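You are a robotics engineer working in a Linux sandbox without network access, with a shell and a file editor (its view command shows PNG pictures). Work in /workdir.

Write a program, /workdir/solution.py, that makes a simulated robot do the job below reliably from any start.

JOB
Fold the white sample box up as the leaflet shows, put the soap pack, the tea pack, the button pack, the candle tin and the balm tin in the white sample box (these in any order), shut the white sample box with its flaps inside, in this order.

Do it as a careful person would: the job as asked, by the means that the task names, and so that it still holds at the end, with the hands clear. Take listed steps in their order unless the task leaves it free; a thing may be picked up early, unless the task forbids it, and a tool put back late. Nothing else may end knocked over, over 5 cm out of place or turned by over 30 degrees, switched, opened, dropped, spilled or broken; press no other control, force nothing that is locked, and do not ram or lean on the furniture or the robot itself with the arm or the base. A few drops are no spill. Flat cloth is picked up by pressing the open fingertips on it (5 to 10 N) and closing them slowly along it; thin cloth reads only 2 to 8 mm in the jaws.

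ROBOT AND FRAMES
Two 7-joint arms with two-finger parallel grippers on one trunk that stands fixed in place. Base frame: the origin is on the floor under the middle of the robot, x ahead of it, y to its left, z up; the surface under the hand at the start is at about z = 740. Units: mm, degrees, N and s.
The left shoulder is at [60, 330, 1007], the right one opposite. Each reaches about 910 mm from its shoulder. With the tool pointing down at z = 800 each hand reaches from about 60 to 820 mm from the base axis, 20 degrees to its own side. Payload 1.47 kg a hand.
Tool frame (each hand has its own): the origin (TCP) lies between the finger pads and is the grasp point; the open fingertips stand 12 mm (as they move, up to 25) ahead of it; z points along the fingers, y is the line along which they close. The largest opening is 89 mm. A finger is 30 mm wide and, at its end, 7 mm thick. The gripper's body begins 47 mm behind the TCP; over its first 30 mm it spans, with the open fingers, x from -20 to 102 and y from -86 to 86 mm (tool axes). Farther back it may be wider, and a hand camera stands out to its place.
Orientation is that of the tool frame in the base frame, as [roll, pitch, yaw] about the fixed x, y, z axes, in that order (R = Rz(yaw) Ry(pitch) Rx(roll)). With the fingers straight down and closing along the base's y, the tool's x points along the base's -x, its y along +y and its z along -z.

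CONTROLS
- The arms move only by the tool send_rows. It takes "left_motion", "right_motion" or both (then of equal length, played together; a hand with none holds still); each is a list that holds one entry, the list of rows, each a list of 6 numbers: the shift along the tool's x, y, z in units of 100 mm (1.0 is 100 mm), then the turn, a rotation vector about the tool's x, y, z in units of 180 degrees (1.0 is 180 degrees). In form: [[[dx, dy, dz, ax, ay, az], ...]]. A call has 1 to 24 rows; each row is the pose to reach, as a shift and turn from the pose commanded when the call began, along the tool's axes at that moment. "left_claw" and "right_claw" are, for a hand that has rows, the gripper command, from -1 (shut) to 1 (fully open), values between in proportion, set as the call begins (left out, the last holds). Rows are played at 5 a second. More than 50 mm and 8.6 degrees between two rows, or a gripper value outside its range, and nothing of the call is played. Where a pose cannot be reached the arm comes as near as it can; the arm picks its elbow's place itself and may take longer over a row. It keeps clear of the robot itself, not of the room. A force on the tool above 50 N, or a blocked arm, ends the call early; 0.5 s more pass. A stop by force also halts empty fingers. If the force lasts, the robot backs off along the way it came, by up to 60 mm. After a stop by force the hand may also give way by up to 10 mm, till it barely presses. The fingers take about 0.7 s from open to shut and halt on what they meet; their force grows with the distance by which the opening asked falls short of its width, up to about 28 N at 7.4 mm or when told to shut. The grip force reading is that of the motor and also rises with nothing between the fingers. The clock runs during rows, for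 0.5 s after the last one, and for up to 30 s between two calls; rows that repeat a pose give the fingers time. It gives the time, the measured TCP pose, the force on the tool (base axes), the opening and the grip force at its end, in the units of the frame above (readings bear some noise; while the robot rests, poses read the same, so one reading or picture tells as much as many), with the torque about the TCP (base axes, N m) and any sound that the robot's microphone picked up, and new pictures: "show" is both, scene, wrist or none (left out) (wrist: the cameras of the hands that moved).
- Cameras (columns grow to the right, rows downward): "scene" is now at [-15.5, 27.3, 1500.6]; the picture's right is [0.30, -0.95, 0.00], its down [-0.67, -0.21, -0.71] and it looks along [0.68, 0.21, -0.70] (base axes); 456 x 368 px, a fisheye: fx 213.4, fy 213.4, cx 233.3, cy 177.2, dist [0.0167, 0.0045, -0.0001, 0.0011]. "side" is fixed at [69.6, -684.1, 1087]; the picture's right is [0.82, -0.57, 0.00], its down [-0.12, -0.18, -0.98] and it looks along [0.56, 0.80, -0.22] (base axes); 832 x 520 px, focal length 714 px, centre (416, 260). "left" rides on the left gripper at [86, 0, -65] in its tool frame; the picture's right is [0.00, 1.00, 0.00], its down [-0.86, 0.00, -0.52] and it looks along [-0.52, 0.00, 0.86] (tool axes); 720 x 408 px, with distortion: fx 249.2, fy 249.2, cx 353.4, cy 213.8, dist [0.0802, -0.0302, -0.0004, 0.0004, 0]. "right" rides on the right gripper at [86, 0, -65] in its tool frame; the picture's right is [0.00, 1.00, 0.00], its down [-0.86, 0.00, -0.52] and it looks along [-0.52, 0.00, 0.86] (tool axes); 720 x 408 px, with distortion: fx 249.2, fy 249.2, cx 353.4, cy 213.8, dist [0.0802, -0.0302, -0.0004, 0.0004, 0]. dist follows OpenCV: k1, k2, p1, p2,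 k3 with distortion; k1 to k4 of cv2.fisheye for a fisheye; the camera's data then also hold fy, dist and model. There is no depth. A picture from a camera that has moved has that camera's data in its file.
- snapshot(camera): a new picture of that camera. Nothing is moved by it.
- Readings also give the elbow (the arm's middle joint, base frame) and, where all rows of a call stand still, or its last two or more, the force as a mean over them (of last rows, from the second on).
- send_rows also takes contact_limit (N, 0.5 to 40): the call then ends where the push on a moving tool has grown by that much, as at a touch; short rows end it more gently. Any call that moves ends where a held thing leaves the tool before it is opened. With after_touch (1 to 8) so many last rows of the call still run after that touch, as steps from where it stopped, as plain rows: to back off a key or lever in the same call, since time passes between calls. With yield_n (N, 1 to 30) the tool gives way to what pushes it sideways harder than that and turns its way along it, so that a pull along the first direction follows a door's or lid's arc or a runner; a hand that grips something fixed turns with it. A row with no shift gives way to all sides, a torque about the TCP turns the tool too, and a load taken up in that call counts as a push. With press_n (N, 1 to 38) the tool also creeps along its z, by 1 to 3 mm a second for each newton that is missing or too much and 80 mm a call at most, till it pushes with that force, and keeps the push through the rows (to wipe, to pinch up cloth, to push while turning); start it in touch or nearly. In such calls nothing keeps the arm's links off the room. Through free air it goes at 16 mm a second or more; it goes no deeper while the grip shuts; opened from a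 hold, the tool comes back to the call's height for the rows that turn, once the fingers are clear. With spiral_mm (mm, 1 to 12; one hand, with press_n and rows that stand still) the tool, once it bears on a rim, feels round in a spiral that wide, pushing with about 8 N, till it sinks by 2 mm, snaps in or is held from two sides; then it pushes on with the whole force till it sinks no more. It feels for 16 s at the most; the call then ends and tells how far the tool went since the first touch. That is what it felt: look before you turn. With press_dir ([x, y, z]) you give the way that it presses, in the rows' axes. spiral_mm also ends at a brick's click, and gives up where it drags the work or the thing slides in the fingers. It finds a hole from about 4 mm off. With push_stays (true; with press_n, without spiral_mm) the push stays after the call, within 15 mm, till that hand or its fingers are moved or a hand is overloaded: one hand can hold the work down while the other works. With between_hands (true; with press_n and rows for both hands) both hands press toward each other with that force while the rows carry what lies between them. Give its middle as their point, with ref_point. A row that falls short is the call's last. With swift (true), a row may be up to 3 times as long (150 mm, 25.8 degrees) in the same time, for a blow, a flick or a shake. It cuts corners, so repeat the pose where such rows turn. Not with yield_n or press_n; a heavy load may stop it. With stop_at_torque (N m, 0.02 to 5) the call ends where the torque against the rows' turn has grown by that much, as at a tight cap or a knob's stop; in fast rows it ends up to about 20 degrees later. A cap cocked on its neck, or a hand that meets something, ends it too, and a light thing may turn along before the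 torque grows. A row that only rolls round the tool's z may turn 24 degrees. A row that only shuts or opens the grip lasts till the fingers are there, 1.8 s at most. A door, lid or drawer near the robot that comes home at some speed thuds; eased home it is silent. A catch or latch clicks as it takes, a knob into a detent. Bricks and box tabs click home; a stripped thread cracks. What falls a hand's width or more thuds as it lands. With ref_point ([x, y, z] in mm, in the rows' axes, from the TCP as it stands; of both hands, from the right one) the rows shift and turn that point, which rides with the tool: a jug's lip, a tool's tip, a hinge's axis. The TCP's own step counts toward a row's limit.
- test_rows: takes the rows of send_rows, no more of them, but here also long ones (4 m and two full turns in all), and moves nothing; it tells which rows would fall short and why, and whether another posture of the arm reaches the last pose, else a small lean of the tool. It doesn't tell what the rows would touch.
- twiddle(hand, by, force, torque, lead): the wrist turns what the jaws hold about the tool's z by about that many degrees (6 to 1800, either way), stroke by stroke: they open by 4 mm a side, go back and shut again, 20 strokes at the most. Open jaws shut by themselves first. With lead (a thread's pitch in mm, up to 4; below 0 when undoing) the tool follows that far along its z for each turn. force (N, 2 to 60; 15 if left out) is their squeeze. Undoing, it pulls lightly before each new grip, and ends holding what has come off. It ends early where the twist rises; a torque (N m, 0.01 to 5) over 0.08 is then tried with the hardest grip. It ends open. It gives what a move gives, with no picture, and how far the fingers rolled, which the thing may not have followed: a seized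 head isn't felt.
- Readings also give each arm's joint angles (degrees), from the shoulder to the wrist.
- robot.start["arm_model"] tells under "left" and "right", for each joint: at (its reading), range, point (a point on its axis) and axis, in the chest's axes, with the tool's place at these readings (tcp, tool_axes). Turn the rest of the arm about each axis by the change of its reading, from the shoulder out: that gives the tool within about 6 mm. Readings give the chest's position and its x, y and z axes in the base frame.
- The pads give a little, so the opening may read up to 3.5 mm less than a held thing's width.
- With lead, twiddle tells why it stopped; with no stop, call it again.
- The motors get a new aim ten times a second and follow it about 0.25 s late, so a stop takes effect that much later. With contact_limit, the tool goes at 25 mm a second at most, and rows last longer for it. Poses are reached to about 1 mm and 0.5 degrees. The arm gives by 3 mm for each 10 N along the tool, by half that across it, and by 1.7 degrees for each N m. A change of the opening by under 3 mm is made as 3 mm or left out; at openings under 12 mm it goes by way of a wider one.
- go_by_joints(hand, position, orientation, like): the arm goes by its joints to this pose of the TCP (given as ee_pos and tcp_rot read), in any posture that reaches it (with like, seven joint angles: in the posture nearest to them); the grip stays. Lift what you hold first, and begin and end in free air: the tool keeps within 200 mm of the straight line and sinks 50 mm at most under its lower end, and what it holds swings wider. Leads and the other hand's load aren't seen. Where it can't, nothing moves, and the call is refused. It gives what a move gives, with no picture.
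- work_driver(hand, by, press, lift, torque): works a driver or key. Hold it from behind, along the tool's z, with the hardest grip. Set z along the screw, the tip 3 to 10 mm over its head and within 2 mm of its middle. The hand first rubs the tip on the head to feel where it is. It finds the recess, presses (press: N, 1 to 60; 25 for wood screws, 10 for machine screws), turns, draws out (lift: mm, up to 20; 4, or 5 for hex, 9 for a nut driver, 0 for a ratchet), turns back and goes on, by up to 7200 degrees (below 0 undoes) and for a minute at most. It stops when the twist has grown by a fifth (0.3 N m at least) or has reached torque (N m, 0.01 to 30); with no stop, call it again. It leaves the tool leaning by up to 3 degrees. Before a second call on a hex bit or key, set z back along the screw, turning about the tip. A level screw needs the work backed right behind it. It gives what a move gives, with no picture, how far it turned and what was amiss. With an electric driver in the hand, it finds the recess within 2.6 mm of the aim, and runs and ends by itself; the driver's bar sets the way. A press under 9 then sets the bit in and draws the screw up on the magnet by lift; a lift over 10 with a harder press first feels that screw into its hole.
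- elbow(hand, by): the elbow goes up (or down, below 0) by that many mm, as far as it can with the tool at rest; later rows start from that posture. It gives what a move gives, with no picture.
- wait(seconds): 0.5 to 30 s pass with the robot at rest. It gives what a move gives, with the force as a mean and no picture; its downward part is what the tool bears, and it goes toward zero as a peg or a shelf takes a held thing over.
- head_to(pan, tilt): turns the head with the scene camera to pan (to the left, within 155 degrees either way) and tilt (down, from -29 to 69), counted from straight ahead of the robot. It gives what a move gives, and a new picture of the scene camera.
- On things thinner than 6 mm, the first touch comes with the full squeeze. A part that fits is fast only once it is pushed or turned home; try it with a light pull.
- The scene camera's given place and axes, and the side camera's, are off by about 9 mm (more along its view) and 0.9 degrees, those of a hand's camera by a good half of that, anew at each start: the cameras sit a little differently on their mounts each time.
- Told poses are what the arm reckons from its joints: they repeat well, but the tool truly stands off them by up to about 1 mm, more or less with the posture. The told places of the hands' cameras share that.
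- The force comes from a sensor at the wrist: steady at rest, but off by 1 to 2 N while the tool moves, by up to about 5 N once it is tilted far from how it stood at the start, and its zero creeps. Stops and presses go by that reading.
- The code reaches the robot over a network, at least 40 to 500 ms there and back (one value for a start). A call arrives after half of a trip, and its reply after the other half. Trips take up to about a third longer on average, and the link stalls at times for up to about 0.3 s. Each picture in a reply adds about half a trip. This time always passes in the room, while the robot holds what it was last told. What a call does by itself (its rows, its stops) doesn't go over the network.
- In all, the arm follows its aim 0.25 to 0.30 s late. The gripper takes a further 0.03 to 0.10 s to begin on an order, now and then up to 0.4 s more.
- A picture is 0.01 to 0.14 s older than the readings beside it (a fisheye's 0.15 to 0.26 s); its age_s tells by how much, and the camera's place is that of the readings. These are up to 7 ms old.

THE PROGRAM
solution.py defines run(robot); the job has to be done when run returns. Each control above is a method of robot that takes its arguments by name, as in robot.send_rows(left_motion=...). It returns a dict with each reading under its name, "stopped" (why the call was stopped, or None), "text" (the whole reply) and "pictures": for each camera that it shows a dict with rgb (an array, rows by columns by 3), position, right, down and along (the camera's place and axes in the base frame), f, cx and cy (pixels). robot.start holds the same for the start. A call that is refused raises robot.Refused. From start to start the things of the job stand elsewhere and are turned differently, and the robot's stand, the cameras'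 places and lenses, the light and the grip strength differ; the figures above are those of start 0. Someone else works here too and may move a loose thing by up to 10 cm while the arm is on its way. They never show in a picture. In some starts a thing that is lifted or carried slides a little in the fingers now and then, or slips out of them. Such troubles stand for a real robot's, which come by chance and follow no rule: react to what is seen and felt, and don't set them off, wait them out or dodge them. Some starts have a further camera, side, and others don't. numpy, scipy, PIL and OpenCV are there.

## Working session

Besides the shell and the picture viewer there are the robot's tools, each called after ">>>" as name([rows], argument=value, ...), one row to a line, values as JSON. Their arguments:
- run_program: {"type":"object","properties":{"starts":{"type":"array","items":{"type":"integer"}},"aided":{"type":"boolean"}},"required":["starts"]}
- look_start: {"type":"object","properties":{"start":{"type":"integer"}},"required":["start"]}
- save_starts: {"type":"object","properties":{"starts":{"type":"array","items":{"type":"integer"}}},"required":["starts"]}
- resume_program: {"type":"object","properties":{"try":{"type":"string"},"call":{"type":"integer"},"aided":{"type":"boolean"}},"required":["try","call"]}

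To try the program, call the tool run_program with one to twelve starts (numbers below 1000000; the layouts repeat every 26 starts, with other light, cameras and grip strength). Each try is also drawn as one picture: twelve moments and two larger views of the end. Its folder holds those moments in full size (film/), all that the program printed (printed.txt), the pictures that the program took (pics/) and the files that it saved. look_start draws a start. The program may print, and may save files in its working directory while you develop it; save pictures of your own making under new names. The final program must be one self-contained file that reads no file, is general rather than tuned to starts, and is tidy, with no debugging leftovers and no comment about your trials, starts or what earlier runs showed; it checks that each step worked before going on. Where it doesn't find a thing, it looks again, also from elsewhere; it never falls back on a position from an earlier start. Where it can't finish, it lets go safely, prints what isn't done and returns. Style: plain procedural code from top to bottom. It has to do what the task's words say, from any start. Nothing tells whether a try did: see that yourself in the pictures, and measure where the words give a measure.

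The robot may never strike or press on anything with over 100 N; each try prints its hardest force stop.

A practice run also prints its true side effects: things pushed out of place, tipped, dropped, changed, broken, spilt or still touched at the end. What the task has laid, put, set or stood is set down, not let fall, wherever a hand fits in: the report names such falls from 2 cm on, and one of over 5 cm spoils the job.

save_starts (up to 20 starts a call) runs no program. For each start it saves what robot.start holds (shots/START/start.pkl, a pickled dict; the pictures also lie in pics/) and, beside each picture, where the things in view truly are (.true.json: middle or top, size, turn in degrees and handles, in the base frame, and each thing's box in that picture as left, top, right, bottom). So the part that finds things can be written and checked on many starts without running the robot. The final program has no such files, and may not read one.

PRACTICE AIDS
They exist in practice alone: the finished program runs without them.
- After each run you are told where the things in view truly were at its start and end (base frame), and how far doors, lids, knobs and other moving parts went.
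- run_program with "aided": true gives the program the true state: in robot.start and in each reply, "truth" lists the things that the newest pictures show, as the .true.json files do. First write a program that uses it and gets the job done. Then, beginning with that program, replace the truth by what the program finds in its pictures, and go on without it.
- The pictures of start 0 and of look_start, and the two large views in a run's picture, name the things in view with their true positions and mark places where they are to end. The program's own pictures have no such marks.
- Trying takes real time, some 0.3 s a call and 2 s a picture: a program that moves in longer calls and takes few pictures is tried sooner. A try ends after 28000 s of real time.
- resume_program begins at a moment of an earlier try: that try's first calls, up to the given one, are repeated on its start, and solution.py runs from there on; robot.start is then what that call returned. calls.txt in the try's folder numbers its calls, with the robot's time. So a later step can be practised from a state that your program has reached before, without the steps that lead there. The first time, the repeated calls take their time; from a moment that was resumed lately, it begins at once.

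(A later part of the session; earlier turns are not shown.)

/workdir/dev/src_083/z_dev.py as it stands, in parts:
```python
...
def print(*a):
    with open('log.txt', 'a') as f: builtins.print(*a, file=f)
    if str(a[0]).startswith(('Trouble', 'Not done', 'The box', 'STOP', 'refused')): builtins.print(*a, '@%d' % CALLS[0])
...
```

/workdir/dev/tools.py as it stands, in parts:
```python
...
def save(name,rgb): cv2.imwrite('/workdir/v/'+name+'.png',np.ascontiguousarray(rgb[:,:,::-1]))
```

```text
truly, at the end (base frame, mm): white sample box middle [472.0, -138.0, 741.0], turned 1.0 degrees; soap pack middle [419.0, -163.0, 752.0], turned -89.0 degrees; white sample box inside top [472.0, -137.0, 743.0], turned 1.0 degrees; tea pack middle [526.0, -159.0, 752.0], turned -89.0 degrees; button pack middle [470.0, -161.0, 751.0], turned -179.0 degrees; candle tin middle [437.0, -102.0, 752.0], turned -92.0 degrees; balm tin middle [504.0, -101.0, 752.0], turned -4.0 degrees; white sample box wall top middle [474.0, -212.0, 795.0], turned to 90.1 degrees (shut 90.0, open 0.0); white sample box lid flap middle [473.0, -204.0, 775.0], turned to 88.2 degrees (shut 90.0, open 0.0); white sample box right front ear middle [531.0, -211.0, 768.0], turned to 89.6 degrees (shut 90.0, open 0.0); white sample box front wall middle [474.0, -215.0, 768.0], turned to 89.5 degrees (shut 90.0, open 0.0); white sample box inner wall middle [473.0, -208.0, 768.0], turned to 89.1 degrees (shut 90.0, open 0.0); white sample box lid middle [472.0, -131.0, 796.0], turned to 91.4 degrees (shut 90.0, open 0.0); white sample box left front ear middle [416.0, -213.0, 768.0], turned to 89.6 degrees (shut 90.0, open 0.0); white sample box right lid wing middle [554.0, -133.0, 776.0], turned to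 90.3 degrees (shut 90.0, open 0.0); white sample box right side middle [559.0, -137.0, 768.0], turned to 89.5 degrees (shut 90.0, open 0.0)
truly, parts that move: white sample box left front ear turns from 90 (shut) to 0 (open) degrees: -0 at the start, -27.9 to 150.7 on the way, 89.6 at the end; white sample box left side turns from 90 (shut) to 0 (open) degrees: -0 at the start, -0 to 146.8 on the way, 89.3 at the end; white sample box front wall turns from 90 (shut) to 0 (open) degrees: -0 at the start, -0 to 89.9 on the way, 89.5 at the end; white sample box wall top turns from 90 (shut) to 0 (open) degrees: -0 at the start, -0 to 96.9 on the way, 90.1 at the end; white sample box inner wall turns from 90 (shut) to 0 (open) degrees: -0 at the start, -0 to 108.9 on the way, 89.1 at the end; white sample box left back ear turns from 90 (shut) to 0 (open) degrees: 0 at the start, -27.9 to 152.1 on the way, 90 at the end; white sample box back wall turns from 90 (shut) to 0 (open) degrees: -0 at the start, -0.2 to 90.5 on the way, 87.5 at the end; white sample box right front ear turns from 90 (shut) to 0 (open) degrees: -0 at the start, -36.1 to 150 on the way, 89.6 at the end
The box is folded, packed and shut.

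start 76: the program ran to its end; ended at 1159 s after 559 calls; force stops 0; side effects: none; picture: runs/086_start76/film.png
truly, at the start (base frame, mm): white sample box middle [506.0, 137.0, 741.0], turned 87.0 degrees; soap pack middle [679.0, -45.0, 749.0], turned 53.0 degrees; white sample box inside top [504.0, 138.0, 743.0], turned 87.0 degrees; tea pack middle [696.0, -135.0, 749.0], turned 176.0 degrees; button pack middle [558.0, -48.0, 748.0], turned 172.0 degrees; candle tin middle [718.0, -206.0, 749.0], turned 18.0 degrees; balm tin middle [768.0, 165.0, 749.0], turned -88.0 degrees; white sample box right back ear middle [410.0, 256.0, 741.0], turned to 0.0 degrees (shut 90.0, open 0.0); white sample box back wall middle [403.0, 143.0, 741.0], turned to -0.0 degrees (shut 90.0, open 0.0); white sample box right side middle [512.0, 250.0, 741.0], turned to -0.0 degrees (shut 90.0, open 0.0); white sample box right lid wing middle [307.0, 251.0, 741.0], turned to 0.0 degrees (shut 90.0, open 0.0); white sample box lid middle [305.0, 149.0, 741.0], turned to -0.0 degrees (shut 90.0, open 0.0); cap rail middle [694.0, -705.0, 749.0], turned -179.0 degrees; white sample box left back ear middle [397.0, 30.0, 741.0], turned to 0.0 degrees (shut 90.0, open 0.0); cap rail middle [694.0, -767.0, 749.0], turned -180.0 degrees; white sample box left lid wing middle [296.0, 47.0, 741.0], turned to 0.0 degrees (shut 90.0, open 0.0)
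truly, at the end (base frame, mm): white sample box middle [457.0, -132.0, 741.0], turned 0.0 degrees; soap pack middle [403.0, -154.0, 752.0], turned -91.0 degrees; white sample box inside top [457.0, -130.0, 743.0], turned 0.0 degrees; tea pack middle [511.0, -155.0, 752.0], turned 90.0 degrees; button pack middle [454.0, -154.0, 751.0], turned -180.0 degrees; candle tin middle [426.0, -97.0, 752.0], turned -5.0 degrees; balm tin middle [489.0, -95.0, 752.0], turned -116.0 degrees; white sample box wall top middle [456.0, -206.0, 795.0], turned to 89.0 degrees (shut 90.0, open 0.0); white sample box right front ear middle [514.0, -206.0, 768.0], turned to 89.6 degrees (shut 90.0, open 0.0); white sample box lid flap middle [456.0, -197.0, 775.0], turned to 88.2 degrees (shut 90.0, open 0.0); white sample box front wall middle [456.0, -209.0, 768.0], turned to 89.5 degrees (shut 90.0, open 0.0); white sample box inner wall middle [456.0, -202.0, 768.0], turned to 90.2 degrees (shut 90.0, open 0.0); white sample box lid middle [457.0, -125.0, 796.0], turned to 91.4 degrees (shut 90.0, open 0.0); white sample box left front ear middle [399.0, -205.0, 768.0], turned to 89.6 degrees (shut 90.0, open 0.0); white sample box right lid wing middle [539.0, -129.0, 776.0], turned to 89.0 degrees (shut 90.0, open 0.0); white sample box right side middle [543.0, -132.0, 768.0], turned to 89.5 degrees (shut 90.0, open 0.0)
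truly, parts that move: white sample box right back ear turns from 90 (shut) to 0 (open) degrees: 0 at the start, -29.9 to 152.1 on the way, 89.9 at the end; white sample box back wall turns from 90 (shut) to 0 (open) degrees: -0 at the start, -0.2 to 90.5 on the way, 87.5 at the end; white sample box right side turns from 90 (shut) to 0 (open) degrees: -0 at the start, -0 to 147.4 on the way, 89.5 at the end; white sample box right lid wing turns from 90 (shut) to 0 (open) degrees: 0 at the start, 0 to 149.5 on the way, 89 at the end; white sample box lid turns from 90 (shut) to 0 (open) degrees: -0 at the start, -0.3 to 92.3 on the way, 91.4 at the end; white sample box left back ear turns from 90 (shut) to 0 (open) degrees: 0 at the start, -26.5 to 150.4 on the way, 89.9 at the end; white sample box left lid wing turns from 90 (shut) to 0 (open) degrees: 0 at the start, 0 to 147.7 on the way, 88 at the end; white sample box right front ear turns from 90 (shut) to 0 (open) degrees: -0 at the start, -29.9 to 151.5 on the way, 89.6 at the end
Trouble: the right hand cannot get where it has to
The box is folded, packed and shut.

start 77: the program ran to its end; ended at 955 s after 460 calls; force stops 0; side effects: none; picture: runs/086_start77/film.png
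truly, at the start (base frame, mm): white sample box middle [548.0, 236.0, 741.0], turned 52.0 degrees; soap pack middle [640.0, -122.0, 749.0], turned 145.0 degrees; white sample box inside top [547.0, 237.0, 743.0], turned 52.0 degrees; tea pack middle [702.0, -276.0, 749.0], turned 94.0 degrees; button pack middle [755.0, -52.0, 748.0], turned -139.0 degrees; candle tin middle [672.0, -38.0, 749.0], turned 127.0 degrees; balm tin middle [549.0, -148.0, 749.0], turned -169.0 degrees; white sample box left back ear middle [398.0, 209.0, 741.0], turned to 0.0 degrees (shut 90.0, open 0.0); white sample box left side middle [479.0, 146.0, 741.0], turned to -0.0 degrees (shut 90.0, open 0.0); white sample box back wall middle [466.0, 299.0, 741.0], turned to -0.0 degrees (shut 90.0, open 0.0); white sample box left lid wing middle [324.0, 280.0, 741.0], turned to 0.0 degrees (shut 90.0, open 0.0); white sample box lid middle [389.0, 359.0, 741.0], turned to 0.0 degrees (shut 90.0, open 0.0); white sample box left front ear middle [560.0, 83.0, 741.0], turned to -0.0 degrees (shut 90.0, open 0.0); white sample box front wall middle [630.0, 172.0, 741.0], turned to -0.0 degrees (shut 90.0, open 0.0); white sample box right back ear middle [536.0, 388.0, 741.0], turned to 0.0 degrees (shut 90.0, open 0.0); white sample box right side middle [617.0, 325.0, 741.0], turned to -0.0 degrees (shut 90.0, open 0.0)
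truly, at the end (base frame, mm): white sample box middle [468.0, -137.0, 741.0], turned 0.0 degrees; soap pack middle [413.0, -161.0, 752.0], turned 90.0 degrees; white sample box inside top [468.0, -135.0, 743.0], turned 0.0 degrees; tea pack middle [521.0, -160.0, 752.0], turned 90.0 degrees; button pack middle [464.0, -159.0, 751.0], turned 180.0 degrees; candle tin middle [433.0, -101.0, 752.0], turned 92.0 degrees; balm tin middle [501.0, -100.0, 752.0], turned 169.0 degrees; white sample box wall top middle [468.0, -211.0, 795.0], turned to 90.1 degrees (shut 90.0, open 0.0); white sample box right front ear middle [526.0, -210.0, 768.0], turned to 89.6 degrees (shut 90.0, open 0.0); white sample box lid flap middle [468.0, -202.0, 775.0], turned to 88.2 degrees (shut 90.0, open 0.0); white sample box front wall middle [468.0, -214.0, 768.0], turned to 89.5 degrees (shut 90.0, open 0.0); white sample box inner wall middle [468.0, -207.0, 768.0], turned to 89.1 degrees (shut 90.0, open 0.0); white sample box lid middle [468.0, -130.0, 796.0], turned to 91.5 degrees (shut 90.0, open 0.0); white sample box left front ear middle [411.0, -211.0, 768.0], turned to 89.6 degrees (shut 90.0, open 0.0); white sample box right lid wing middle [550.0, -133.0, 776.0], turned to 91.2 degrees (shut 90.0, open 0.0); white sample box right side middle [555.0, -137.0, 768.0], turned to 89.6 degrees (shut 90.0, open 0.0)
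truly, parts that move: white sample box left back ear turns from 90 (shut) to 0 (open) degrees: 0 at the start, -27.9 to 153.4 on the way, 90 at the end; white sample box left side turns from 90 (shut) to 0 (open) degrees: -0 at the start, -0 to 146.7 on the way, 89.2 at the end; white sample box back wall turns from 90 (shut) to 0 (open) degrees: -0 at the start, -0.2 to 90.5 on the way, 87.5 at the end; white sample box left lid wing turns from 90 (shut) to 0 (open) degrees: 0 at the start, 0 to 147.1 on the way, 88 at the end; white sample box lid turns from 90 (shut) to 0 (open) degrees: 0 at the start, -0.4 to 92 on the way, 91.5 at the end; white sample box left front ear turns from 90 (shut) to 0 (open) degrees: -0 at the start, -27.9 to 152.1 on the way, 89.6 at the end; white sample box front wall turns from 90 (shut) to 0 (open) degrees: -0 at the start, -0.1 to 90 on the way, 89.5 at the end; white sample box right back ear turns from 90 (shut) to 0 (open) degrees: 0 at the start, -32.9 to 150.6 on the way, 90 at the end
The box is folded, packed and shut.

start 78: the program ran to its end; ended at 973 s after 471 calls; force stops 0; side effects: none; picture: runs/086_start78/film.png
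truly, at the start (base frame, mm): white sample box middle [523.0, 194.0, 741.0], turned 32.0 degrees; soap pack middle [717.0, -232.0, 749.0], turned 29.0 degrees; white sample box inside top [522.0, 196.0, 743.0], turned 32.0 degrees; tea pack middle [599.0, -151.0, 749.0], turned 70.0 degrees; button pack middle [734.0, -95.0, 748.0], turned -170.0 degrees; candle tin middle [638.0, -11.0, 749.0], turned -125.0 degrees; balm tin middle [478.0, -43.0, 749.0], turned -56.0 degrees; white sample box left side middle [427.0, 134.0, 741.0], turned to -0.0 degrees (shut 90.0, open 0.0); white sample box left back ear middle [373.0, 222.0, 741.0], turned to 0.0 degrees (shut 90.0, open 0.0); white sample box back wall middle [468.0, 282.0, 741.0], turned to -0.0 degrees (shut 90.0, open 0.0); white sample box left front ear middle [481.0, 47.0, 741.0], turned to -0.0 degrees (shut 90.0, open 0.0); white sample box left lid wing middle [328.0, 314.0, 741.0], turned to 0.0 degrees (shut 90.0, open 0.0); white sample box front wall middle [577.0, 107.0, 741.0], turned to -0.0 degrees (shut 90.0, open 0.0); white sample box lid middle [416.0, 365.0, 741.0], turned to 0.0 degrees (shut 90.0, open 0.0); white sample box wall top middle [593.0, 81.0, 741.0], turned to -0.0 degrees (shut 90.0, open 0.0); white sample box right side middle [619.0, 254.0, 741.0], turned to -0.0 degrees (shut 90.0, open 0.0)
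truly, at the end (base frame, mm): white sample box middle [468.0, -138.0, 741.0], turned 1.0 degrees; soap pack middle [414.0, -160.0, 752.0], turned -89.0 degrees; white sample box inside top [468.0, -137.0, 743.0], turned 1.0 degrees; tea pack middle [522.0, -158.0, 752.0], turned -88.0 degrees; button pack middle [464.0, -161.0, 751.0], turned -179.0 degrees; candle tin middle [435.0, -102.0, 752.0], turned -157.0 degrees; balm tin middle [502.0, -100.0, 752.0], turned -89.0 degrees; white sample box wall top middle [469.0, -212.0, 795.0], turned to 88.8 degrees (shut 90.0, open 0.0); white sample box right front ear middle [527.0, -210.0, 768.0], turned to 89.6 degrees (shut 90.0, open 0.0); white sample box lid flap middle [469.0, -203.0, 776.0], turned to 88.3 degrees (shut 90.0, open 0.0); white sample box front wall middle [469.0, -215.0, 768.0], turned to 89.5 degrees (shut 90.0, open 0.0); white sample box inner wall middle [469.0, -208.0, 769.0], turned to 90.5 degrees (shut 90.0, open 0.0); white sample box lid middle [468.0, -131.0, 796.0], turned to 91.3 degrees (shut 90.0, open 0.0); white sample box left front ear middle [412.0, -213.0, 768.0], turned to 89.6 degrees (shut 90.0, open 0.0); white sample box right lid wing middle [550.0, -133.0, 776.0], turned to 88.5 degrees (shut 90.0, open 0.0); white sample box right side middle [554.0, -136.0, 768.0], turned to 89.5 degrees (shut 90.0, open 0.0)
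truly, parts that move: white sample box left side turns from 90 (shut) to 0 (open) degrees: -0 at the start, -0 to 146 on the way, 89.1 at the end; white sample box left back ear turns from 90 (shut) to 0 (open) degrees: 0 at the start, -27.1 to 151.1 on the way, 90 at the end; white sample box back wall turns from 90 (shut) to 0 (open) degrees: -0 at the start, -0.2 to 90.5 on the way, 87.5 at the end; white sample box left front ear turns from 90 (shut) to 0 (open) degrees: -0 at the start, -27.1 to 149.8 on the way, 89.6 at the end; white sample box left lid wing turns from 90 (shut) to 0 (open) degrees: 0 at the start, 0 to 147.3 on the way, 88 at the end; white sample box front wall turns from 90 (shut) to 0 (open) degrees: -0 at the start, -0.1 to 90 on the way, 89.5 at the end; white sample box lid turns from 90 (shut) to 0 (open) degrees: 0 at the start, -0.3 to 91.9 on the way, 91.3 at the end; white sample box wall top turns from 90 (shut) to 0 (open) degrees: -0 at the start, -0 to 96.4 on the way, 88.8 at the end
The box is folded, packed and shut.

start 79: the program ran to its end; ended at 1325 s after 632 calls; force stops 0; side effects: none; picture: runs/086_start79/film.png
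truly, at the start (base frame, mm): white sample box middle [481.0, 86.0, 741.0], turned 37.0 degrees; soap pack middle [500.0, -311.0, 749.0], turned 89.0 degrees; white sample box inside top [480.0, 87.0, 743.0], turned 37.0 degrees; tea pack middle [569.0, -201.0, 749.0], turned 1.0 degrees; button pack middle [488.0, -161.0, 748.0], turned 42.0 degrees; candle tin middle [693.0, -176.0, 749.0], turned -100.0 degrees; balm tin middle [339.0, -158.0, 749.0], turned -31.0 degrees; white sample box left side middle [391.0, 18.0, 741.0], turned to -0.0 degrees (shut 90.0, open 0.0); white sample box front wall middle [544.0, 4.0, 741.0], turned to -0.0 degrees (shut 90.0, open 0.0); white sample box back wall middle [418.0, 168.0, 741.0], turned to -0.0 degrees (shut 90.0, open 0.0); white sample box left front ear middle [453.0, -64.0, 741.0], turned to -0.0 degrees (shut 90.0, open 0.0); white sample box wall top middle [562.0, -20.0, 741.0], turned to -0.0 degrees (shut 90.0, open 0.0); white sample box left back ear middle [329.0, 99.0, 741.0], turned to 0.0 degrees (shut 90.0, open 0.0); white sample box right side middle [571.0, 155.0, 741.0], turned to -0.0 degrees (shut 90.0, open 0.0); white sample box inner wall middle [579.0, -43.0, 741.0], turned to -0.0 degrees (shut 90.0, open 0.0); white sample box right front ear middle [633.0, 73.0, 741.0], turned to -0.0 degrees (shut 90.0, open 0.0)
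truly, at the end (base frame, mm): white sample box middle [466.0, -139.0, 741.0], turned 0.0 degrees; soap pack middle [412.0, -161.0, 752.0], turned -91.0 degrees; white sample box inside top [466.0, -138.0, 743.0], turned 0.0 degrees; tea pack middle [517.0, -161.0, 752.0], turned -90.0 degrees; button pack middle [461.0, -162.0, 751.0], turned 0.0 degrees; candle tin middle [433.0, -103.0, 752.0], turned -122.0 degrees; balm tin middle [499.0, -104.0, 752.0], turned 138.0 degrees; white sample box wall top middle [466.0, -213.0, 794.0], turned to 91.2 degrees (shut 90.0, open 0.0); white sample box right front ear middle [523.0, -213.0, 768.0], turned to 89.6 degrees (shut 90.0, open 0.0); white sample box lid flap middle [466.0, -205.0, 774.0], turned to 87.9 degrees (shut 90.0, open 0.0); white sample box front wall middle [466.0, -216.0, 768.0], turned to 89.5 degrees (shut 90.0, open 0.0); white sample box inner wall middle [466.0, -209.0, 768.0], turned to 88.0 degrees (shut 90.0, open 0.0); white sample box lid middle [466.0, -132.0, 795.0], turned to 91.7 degrees (shut 90.0, open 0.0); white sample box left front ear middle [409.0, -213.0, 768.0], turned to 89.6 degrees (shut 90.0, open 0.0); white sample box right lid wing middle [548.0, -135.0, 775.0], turned to 89.7 degrees (shut 90.0, open 0.0); white sample box right side middle [552.0, -139.0, 768.0], turned to 89.8 degrees (shut 90.0, open 0.0)
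truly, parts that move: white sample box left side turns from 90 (shut) to 0 (open) degrees: -0 at the start, -0 to 147.4 on the way, 89.5 at the end; white sample box front wall turns from 90 (shut) to 0 (open) degrees: -0 at the start, -0 to 90 on the way, 89.5 at the end; white sample box back wall turns from 90 (shut) to 0 (open) degrees: -0 at the start, -0.2 to 90.5 on the way, 87.6 at the end; white sample box left front ear turns from 90 (shut) to 0 (open) degrees: -0 at the start, -30.3 to 152.2 on the way, 89.6 at the end; white sample box wall top turns from 90 (shut) to 0 (open) degrees: -0 at the start, -0 to 96.5 on the way, 91.2 at the end; white sample box left back ear turns from 90 (shut) to 0 (open) degrees: 0 at the start, -30.3 to 151.7 on the way, 90 at the end; white sample box right side turns from 90 (shut) to 0 (open) degrees: -0 at the start, -0 to 151.1 on the way, 89.8 at the end; white sample box inner wall turns from 90 (shut) to 0 (open) degrees: -0 at the start, -0 to 108.8 on the way, 88 at the end
The box is folded, packed and shut.

start 80: the program ran to its end; ended at 1072 s after 490 calls; force stops 0; side effects: none; picture: runs/086_start80/film.png
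truly, at the start (base frame, mm): white sample box middle [526.0, 308.0, 741.0], turned 76.0 degrees; soap pack middle [533.0, 99.0, 749.0], turned 114.0 degrees; white sample box inside top [524.0, 308.0, 743.0], turned 76.0 degrees; tea pack middle [625.0, -1.0, 749.0], turned -108.0 degrees; button pack middle [730.0, 57.0, 748.0], turned 46.0 degrees; candle tin middle [731.0, -41.0, 749.0], turned 116.0 degrees; balm tin middle [840.0, -19.0, 749.0], turned 24.0 degrees; white sample box left back ear middle [400.0, 222.0, 741.0], turned to 0.0 degrees (shut 90.0, open 0.0); white sample box left lid wing middle [303.0, 257.0, 741.0], turned to 0.0 degrees (shut 90.0, open 0.0); white sample box back wall middle [425.0, 332.0, 741.0], turned to -0.0 degrees (shut 90.0, open 0.0); white sample box lid middle [330.0, 355.0, 741.0], turned to -0.0 degrees (shut 90.0, open 0.0); white sample box left side middle [499.0, 198.0, 741.0], turned to -0.0 degrees (shut 90.0, open 0.0); white sample box lid flap middle [239.0, 377.0, 741.0], turned to -0.0 degrees (shut 90.0, open 0.0); white sample box right lid wing middle [351.0, 455.0, 741.0], turned to 0.0 degrees (shut 90.0, open 0.0); white sample box right back ear middle [453.0, 442.0, 741.0], turned to 0.0 degrees (shut 90.0, open 0.0); white sample box left front ear middle [599.0, 174.0, 741.0], turned to -0.0 degrees (shut 90.0, open 0.0)
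truly, at the end (base frame, mm): white sample box middle [467.0, -136.0, 741.0], turned 0.0 degrees; soap pack middle [411.0, -159.0, 752.0], turned 90.0 degrees; white sample box inside top [467.0, -135.0, 743.0], turned 0.0 degrees; tea pack middle [518.0, -157.0, 752.0], turned 90.0 degrees; button pack middle [462.0, -158.0, 751.0], turned 0.0 degrees; candle tin middle [433.0, -98.0, 752.0], turned 86.0 degrees; balm tin middle [502.0, -99.0, 752.0], turned -1.0 degrees; white sample box wall top middle [467.0, -210.0, 794.0], turned to 91.7 degrees (shut 90.0, open 0.0); white sample box right front ear middle [525.0, -210.0, 768.0], turned to 89.6 degrees (shut 90.0, open 0.0); white sample box lid flap middle [467.0, -202.0, 775.0], turned to 88.2 degrees (shut 90.0, open 0.0); white sample box front wall middle [467.0, -213.0, 768.0], turned to 89.5 degrees (shut 90.0, open 0.0); white sample box inner wall middle [467.0, -206.0, 768.0], turned to 87.5 degrees (shut 90.0, open 0.0); white sample box lid middle [467.0, -129.0, 796.0], turned to 91.4 degrees (shut 90.0, open 0.0); white sample box left front ear middle [410.0, -210.0, 768.0], turned to 89.6 degrees (shut 90.0, open 0.0); white sample box right lid wing middle [549.0, -133.0, 776.0], turned to 90.3 degrees (shut 90.0, open 0.0); white sample box right side middle [554.0, -137.0, 768.0], turned to 89.5 degrees (shut 90.0, open 0.0)
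truly, parts that move: white sample box left back ear turns from 90 (shut) to 0 (open) degrees: 0 at the start, -27.9 to 153.9 on the way, 90 at the end; white sample box left lid wing turns from 90 (shut) to 0 (open) degrees: 0 at the start, 0 to 149.5 on the way, 88.9 at the end; white sample box back wall turns from 90 (shut) to 0 (open) degrees: -0 at the start, -0.3 to 90.5 on the way, 87.5 at the end; white sample box lid turns from 90 (shut) to 0 (open) degrees: -0 at the start, -0.3 to 92.2 on the way, 91.4 at the end; white sample box left side turns from 90 (shut) to 0 (open) degrees: -0 at the start, -0 to 146.8 on the way, 89.5 at the end; white sample box lid flap turns from 90 (shut) to 0 (open) degrees: -0 at the start, -0 to 142.2 on the way, 88.2 at the end; white sample box right lid wing turns from 90 (shut) to 0 (open) degrees: 0 at the start, 0 to 151.7 on the way, 90.3 at the end; white sample box right back ear turns from 90 (shut) to 0 (open) degrees: 0 at the start, -27.9 to 151.3 on the way, 90 at the end
The box is folded, packed and shut.

start 81: the program ran to its end; ended at 1022 s after 479 calls; force stops 0; side effects: none; picture: runs/086_start81/film.png
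truly, at the start (base frame, mm): white sample box middle [539.0, 283.0, 741.0], turned 17.0 degrees; soap pack middle [488.0, -35.0, 749.0], turned 130.0 degrees; white sample box inside top [539.0, 285.0, 743.0], turned 17.0 degrees; tea pack middle [567.0, 32.0, 749.0], turned 94.0 degrees; button pack middle [523.0, -159.0, 748.0], turned -22.0 degrees; candle tin middle [724.0, 69.0, 749.0], turned 140.0 degrees; balm tin middle [640.0, -55.0, 749.0], turned -164.0 degrees; white sample box left side middle [431.0, 251.0, 741.0], turned to -0.0 degrees (shut 90.0, open 0.0); white sample box left front ear middle [460.0, 153.0, 741.0], turned to -0.0 degrees (shut 90.0, open 0.0); white sample box front wall middle [569.0, 184.0, 741.0], turned to -0.0 degrees (shut 90.0, open 0.0); white sample box wall top middle [577.0, 155.0, 741.0], turned to -0.0 degrees (shut 90.0, open 0.0); white sample box left back ear middle [402.0, 349.0, 741.0], turned to 0.0 degrees (shut 90.0, open 0.0); white sample box back wall middle [510.0, 382.0, 741.0], turned to -0.0 degrees (shut 90.0, open 0.0); white sample box inner wall middle [586.0, 127.0, 741.0], turned to -0.0 degrees (shut 90.0, open 0.0); white sample box right side middle [648.0, 315.0, 741.0], turned to -0.0 degrees (shut 90.0, open 0.0); white sample box right front ear middle [677.0, 217.0, 741.0], turned to -0.0 degrees (shut 90.0, open 0.0)
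truly, at the end (base frame, mm): white sample box middle [468.0, -135.0, 741.0], turned 0.0 degrees; soap pack middle [412.0, -160.0, 752.0], turned 90.0 degrees; white sample box inside top [468.0, -133.0, 743.0], turned 0.0 degrees; tea pack middle [521.0, -158.0, 752.0], turned 90.0 degrees; button pack middle [465.0, -158.0, 751.0], turned 0.0 degrees; candle tin middle [435.0, -98.0, 752.0], turned 107.0 degrees; balm tin middle [499.0, -98.0, 752.0], turned 168.0 degrees; white sample box wall top middle [468.0, -208.0, 794.0], turned to 91.2 degrees (shut 90.0, open 0.0); white sample box right front ear middle [526.0, -208.0, 768.0], turned to 89.6 degrees (shut 90.0, open 0.0); white sample box lid flap middle [468.0, -200.0, 775.0], turned to 88.1 degrees (shut 90.0, open 0.0); white sample box front wall middle [468.0, -212.0, 768.0], turned to 89.5 degrees (shut 90.0, open 0.0); white sample box inner wall middle [468.0, -204.0, 768.0], turned to 88.0 degrees (shut 90.0, open 0.0); white sample box lid middle [468.0, -128.0, 796.0], turned to 91.5 degrees (shut 90.0, open 0.0); white sample box left front ear middle [411.0, -208.0, 768.0], turned to 89.6 degrees (shut 90.0, open 0.0); white sample box right lid wing middle [551.0, -131.0, 776.0], turned to 88.8 degrees (shut 90.0, open 0.0); white sample box right side middle [555.0, -134.0, 768.0], turned to 89.5 degrees (shut 90.0, open 0.0)
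truly, parts that move: white sample box left side turns from 90 (shut) to 0 (open) degrees: -0 at the start, -0 to 147.6 on the way, 89.5 at the end; white sample box left front ear turns from 90 (shut) to 0 (open) degrees: -0 at the start, -31.2 to 150.6 on the way, 89.6 at the end; white sample box front wall turns from 90 (shut) to 0 (open) degrees: -0 at the start, -0 to 89.9 on the way, 89.5 at the end; white sample box wall top turns from 90 (shut) to 0 (open) degrees: -0 at the start, -0 to 97.1 on the way, 91.2 at the end; white sample box left back ear turns from 90 (shut) to 0 (open) degrees: 0 at the start, -31.1 to 153.6 on the way, 90 at the end; white sample box back wall turns from 90 (shut) to 0 (open) degrees: -0 at the start, -0.2 to 90.5 on the way, 87.5 at the end; white sample box inner wall turns from 90 (shut) to 0 (open) degrees: -0 at the start, -0 to 108.5 on the way, 88 at the end; white sample box right side turns from 90 (shut) to 0 (open) degrees: -0 at the start, -0 to 146.9 on the way, 89.5 at the end
The box is folded, packed and shut.
```

View /workdir/runs/086_start76/film.png

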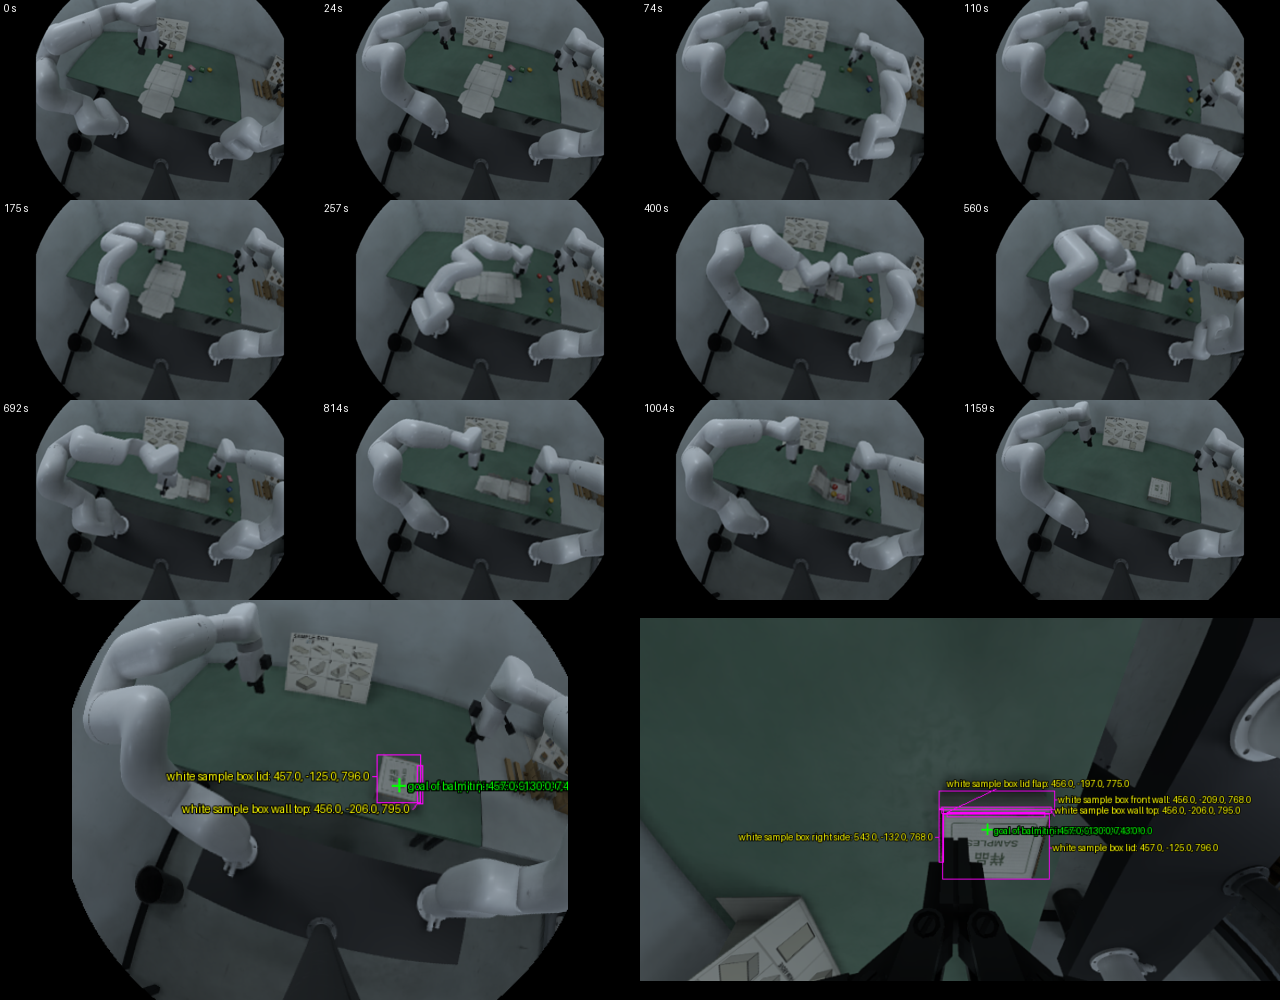

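```bash
cd /workdir; cp solution.py /tmp/final_086.py; cp -r src dev/src_086; ls runs/086_start76 runs/086_start76/film; grep -n -i "reach\|stop\|left the tool" runs/086_start76/calls.txt | head -40; ls v | head -80
```

```text
runs/086_start76:
calls.txt
film
film.png
pics
printed.txt
solution.py

runs/086_start76/film:
00_0s.png
01_24s.png
02_74s.png
03_110s.png
04_175s.png
05_257s.png
06_400s.png
07_560s.png
08_692s.png
09_814s.png
10_1004s.png
11_1159s.png
a.png
all.png
leaf0.png
left0.png
m.png
m1.png
o.png
scene0.png
side0.png
```

```bash
cd /workdir; python3 - <<'E'
from PIL import Image
ims=[Image.open(f'runs/086_start{s}/film.png').crop((640,600,1280,1000)).resize((480,300)) for s in range(70,82)]
m=Image.new('RGB',(480*3,300*4))
for i,im in enumerate(ims): m.paste(im,(480*(i%3),300*(i//3)))
m.save('v/ends86.png')
E
head -5 runs/086_start76/calls.txt; wc -l runs/086_start*/calls.txt; for s in 70 71 72 73 74 75 76 77 78 79 80 81; do echo $s $(cat runs/086_start$s/printed.txt); done
```

```text
1 0.1 s snapshot
2 0.5 s snapshot
3 1.8 s send_rows
4 7.4 s go_by_joints
5 8.6 s send_rows
   565 runs/086_start70/calls.txt
   532 runs/086_start71/calls.txt
   492 runs/086_start72/calls.txt
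   485 runs/086_start73/calls.txt
   492 runs/086_start74/calls.txt
   472 runs/086_start75/calls.txt
   559 runs/086_start76/calls.txt
   460 runs/086_start77/calls.txt
   471 runs/086_start78/calls.txt
   632 runs/086_start79/calls.txt
   490 runs/086_start80/calls.txt
   479 runs/086_start81/calls.txt
  6129 total
70 The box is folded, packed and shut.
71 The box is folded, packed and shut.
72 The box is folded, packed and shut.
73 The box is folded, packed and shut.
74 The box is folded, packed and shut.
75 The box is folded, packed and shut.
76 Trouble: the right hand cannot get where it has to The box is folded, packed and shut.
77 The box is folded, packed and shut.
78 The box is folded, packed and shut.
79 The box is folded, packed and shut.
80 The box is folded, packed and shut.
81 The box is folded, packed and shut.
```

View /workdir/v/ends86.png

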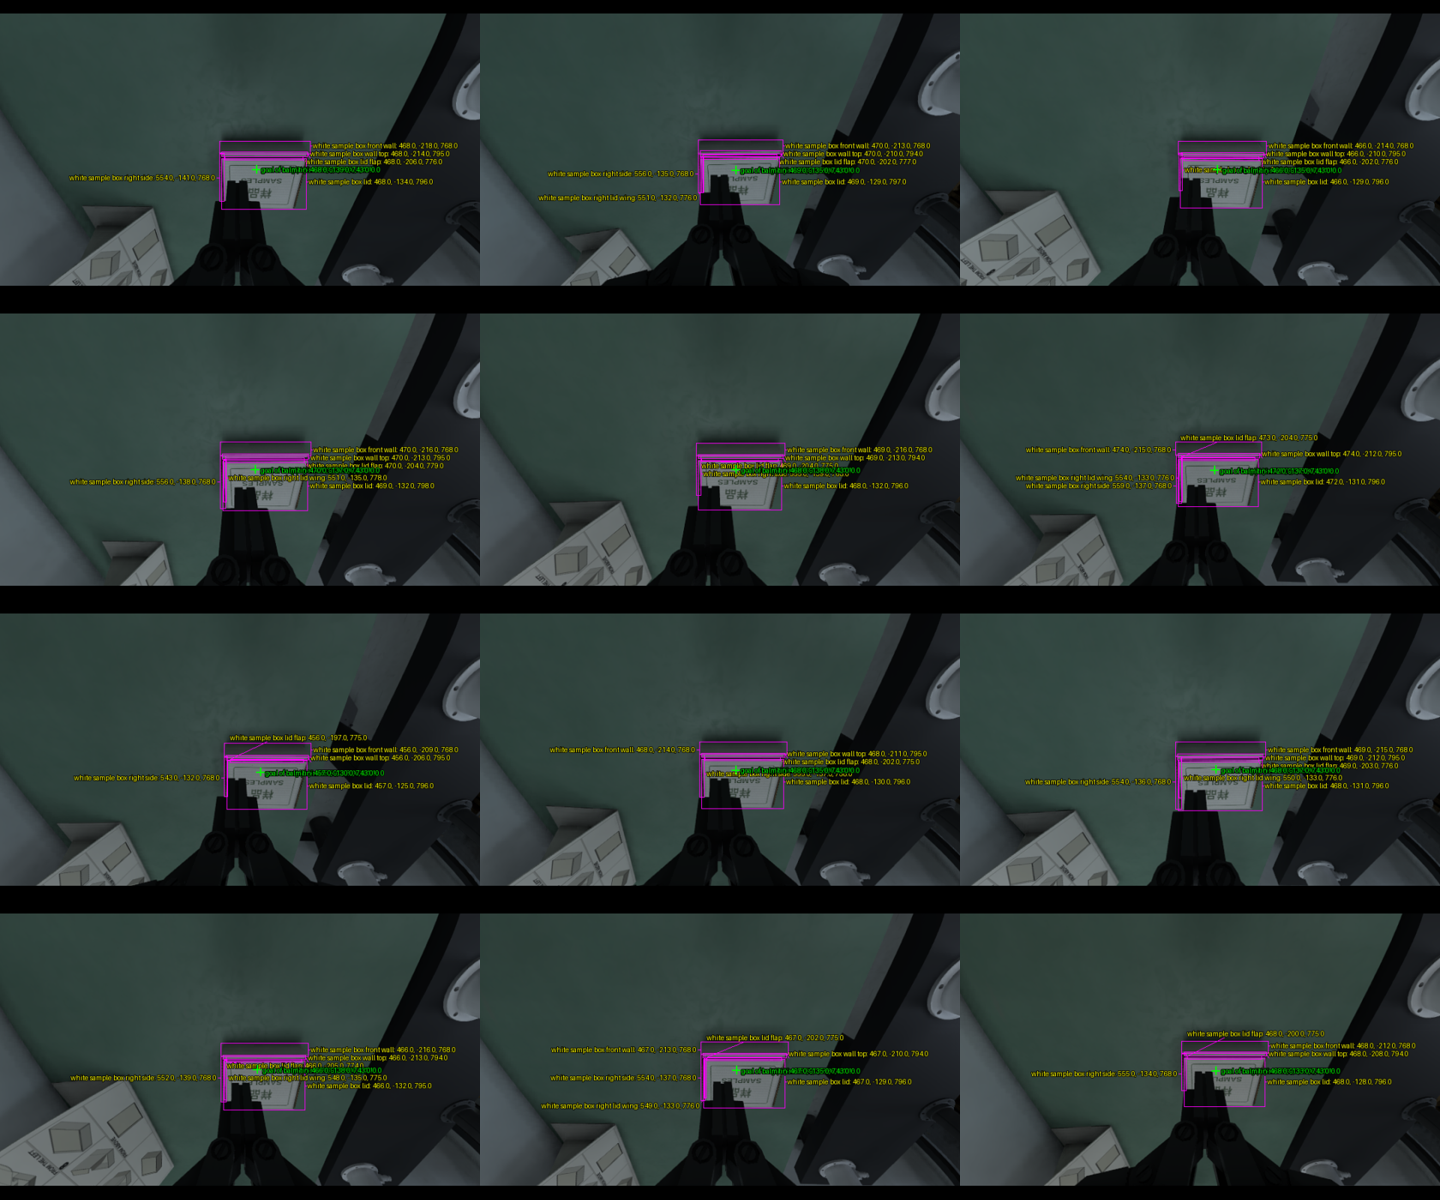

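View /workdir/v/leaf0.png

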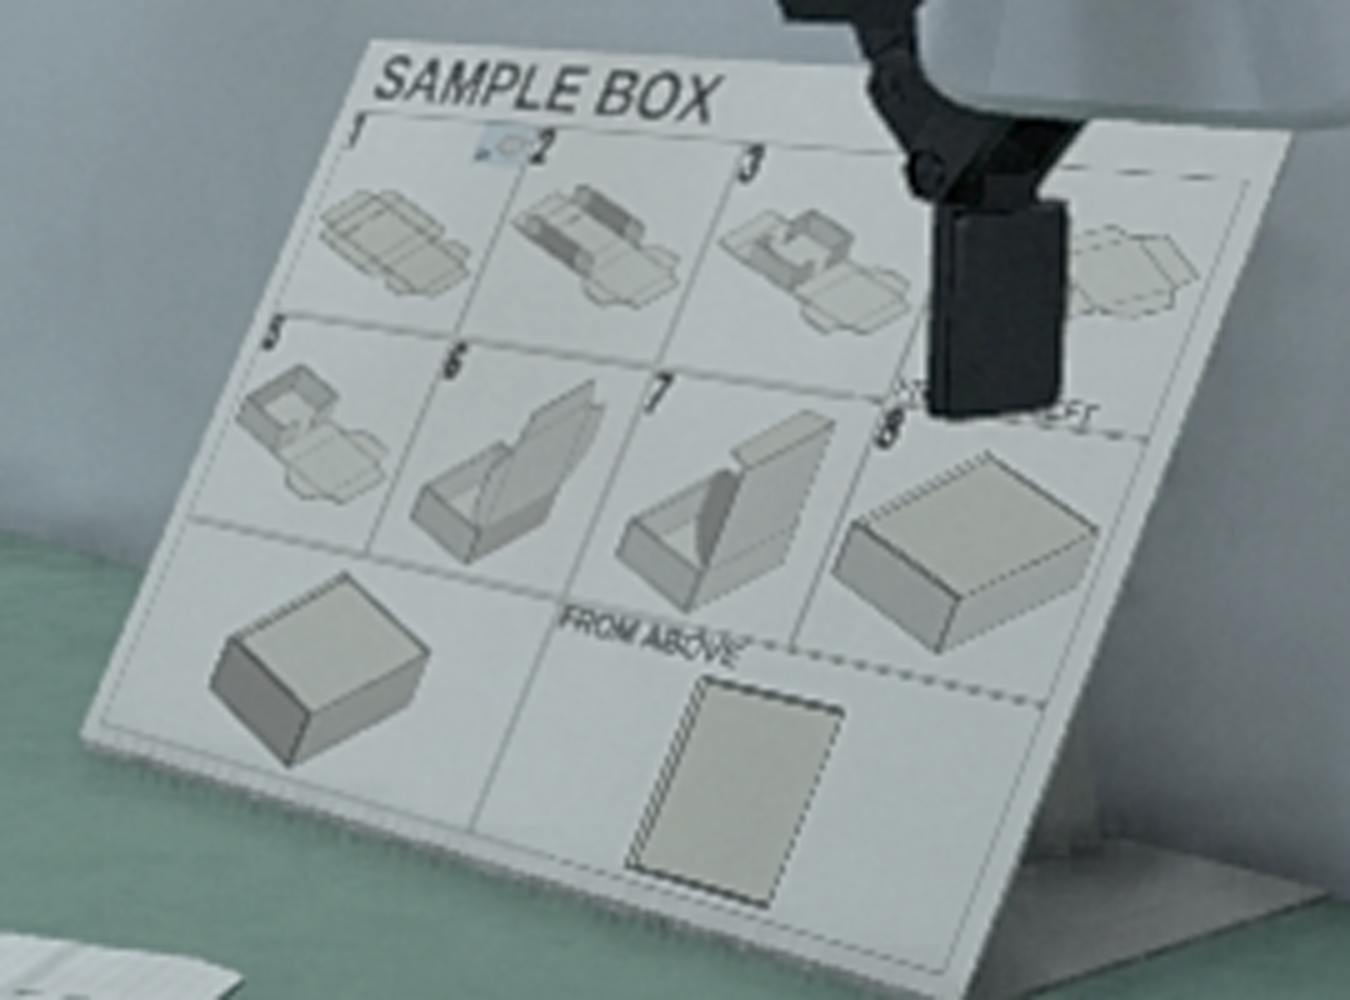

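```bash
cd /workdir; for s in 70 71 76 79 77; do echo "== $s"; ls runs/086_start$s/pics | grep png | wc -l; python3 - <<E
import re
rows=[l.split() for l in open('runs/086_start$s/calls.txt')]
sym={'snapshot':'S','send_rows':'.','go_by_joints':'J','wait':'W'}
out=''
for i,r in enumerate(rows):
    if i%100==0: out+='\n%4d %6s '%(i+1,r[1])
    out+=sym.get(r[3],'?')
print(out)
E
done; ls runs/086_start79/pics | head -8; cat dev/mont.py
```

```text
== 70
93

   1    0.1 SS.J.JSS....JSSSS.J.S........J.S........J.S........J.S........JS.J........S........S........S.S.S.S.
 101  175.1 J.JS.S.S.J.J.JSS............W..SS...........W..SS..J......W....SS......W....SS......W....SS......W..
 201  407.0 ..SS....SS.............W.........................SS.......SS.J...........W..SS...........W..SS..J...
 301  606.3 ........W..SS.......W...SS...W.....S..S.J.S...........S.S.J.S...........S.JS.J.S...........S.JS.J.S.
 401  786.0 ..........S.JS.J.S...........S.JS.J.S...........S.S.J.S...........S.JS.J.S...........S.S.J.S........
 501  944.7 ...S.S.........J.S...........S.S.S.S.S.S.S..............W.WSS.J.J
== 71
86

   1    0.1 SS.J.JSS.....JSSSS.J.S........J.S........J.S........J.S........J.S........JS.J........S.......S.....
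 101  198.6 ...S.S.S.S.J.JS.S.S.J.J.JSS............W..SS...........W..SS..J......W....SS......W....SS......W....
 201  419.6 SS......W....SS....SS.............W................SS..........................SS.......SS.J........
 301  608.3 ...W..SS...........W..SS..J...........W..SS.......W...SS...W.....S..S.J.S...........S.S.J.S.........
 401  822.7 ..S.S.J.S......J.JS.J.S...........S.S.J.S...........S.S.........J.S..........S.JS.J.S...........S.S.
 501  969.0 S.S.S.S.S..............W.WSS.J.J
== 76
89

   1    0.1 SS.J.JSS....JSSSS.J.S........J.S........J.S........J.S........J.S..........J.JSS.J.S........JS.J....
 101  183.8 ....S........S.J......S........S.......S........S.S.S.S.J.JS.S.S.J.J.JSS............W..SS...........
 201  396.7 W..SS..J......W....SS......W....SS......W....SS......W....SS....SS.............W...............SS...
 301  633.6 ......................SS.......SS.J...........W..SS...........W..SS...........W..SS..J...........W..
 401  850.9 SS.......W...SS...W.....S..S.J.S...........S.S.J.S...........S.S.J.S...........S.S.J.S...........S.S
 501 1037.7 .........J.S...........S.S.S.S.S.S.S..............W.WSS.J.J
== 79
115

   1    0.2 SS.J.JSS.....JSSSS.J.S........J.S........J.S........J.S......J.JS.JS.J........S........S.S.S.S.J.JS.
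 101  201.5 S.S.J.J.JSS............W..SS...........W..SS..J......W....SS......W....SS......W....SS......W....SS.
 201  460.1 ...SS.............W.......................SS.......SS.J...........W..SS...........W..SS..J..........
 301  686.7 .W..SS.......W...SS...W.....S..S.J.S...........S.S.J.S...........S.JS.J.S...........S.JS.J.S......J.
 401  888.7 JS.S.S.......JS.SSS.J.S...........S.JS.J.S...........S.JS.SSS.J.S.......J.JS.SSS.J.S.......J.JS.SSS.
 501 1049.3 S.S.J........JS.J.S...........S.S.J.S.J.S...........S.S.J.S...........S.S.........J.S...........S.S.
 601 1240.7 S.S.S.S.S..............W.WSS.J.J
== 77
77

   1    0.1 SS.J.JSS.....JSSSS.J.S........J.S........J.S........J.S........JS.J........S........S.S.S.S.J.JS.S.S
 101  191.3 .J.J.JSS............W..SS...........W..SS..J......W....SS......W....SS......W....SS......W....SS....
 201  429.0 SS.............W.......................SS.......SS.J...........W..SS...........W..SS..J...........W.
 301  651.2 .SS.......W...SS...W.....S..S.J.S...........S.S.J.S...........S.S.J.S...........S.S.J.S...........S.
 401  832.2 S.........J.S...........S.S.S.S.S.S.S..............W.WSS.J.J
000_left.json
000_left.png
000_right.json
000_right.png
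000_scene.json
000_scene.png
000_side.json
000_side.png
import sys; sys.path.insert(0,'/workdir/dev')
from tools import *
import glob
run=sys.argv[1]; names=sys.argv[2:]; ims=[]
for n in names:
    f=glob.glob('/workdir/runs/%s*/pics/%s*.png'%(run,n))[0]; im=np.ascontiguousarray(bright(cv2.imread(f)[:,:,::-1]))
    im=cv2.resize(im,(540,306),interpolation=cv2.INTER_AREA); cv2.putText(im,f.split('/')[-1][:-4],(3,14),0,0.5,(255,255,0),1); ims.append(im)
while len(ims)%3 and len(ims)>2: ims.append(ims[0]*0)
save('m',np.vstack([np.hstack(ims[i:i+3]) for i in range(0,len(ims),3)]))
```

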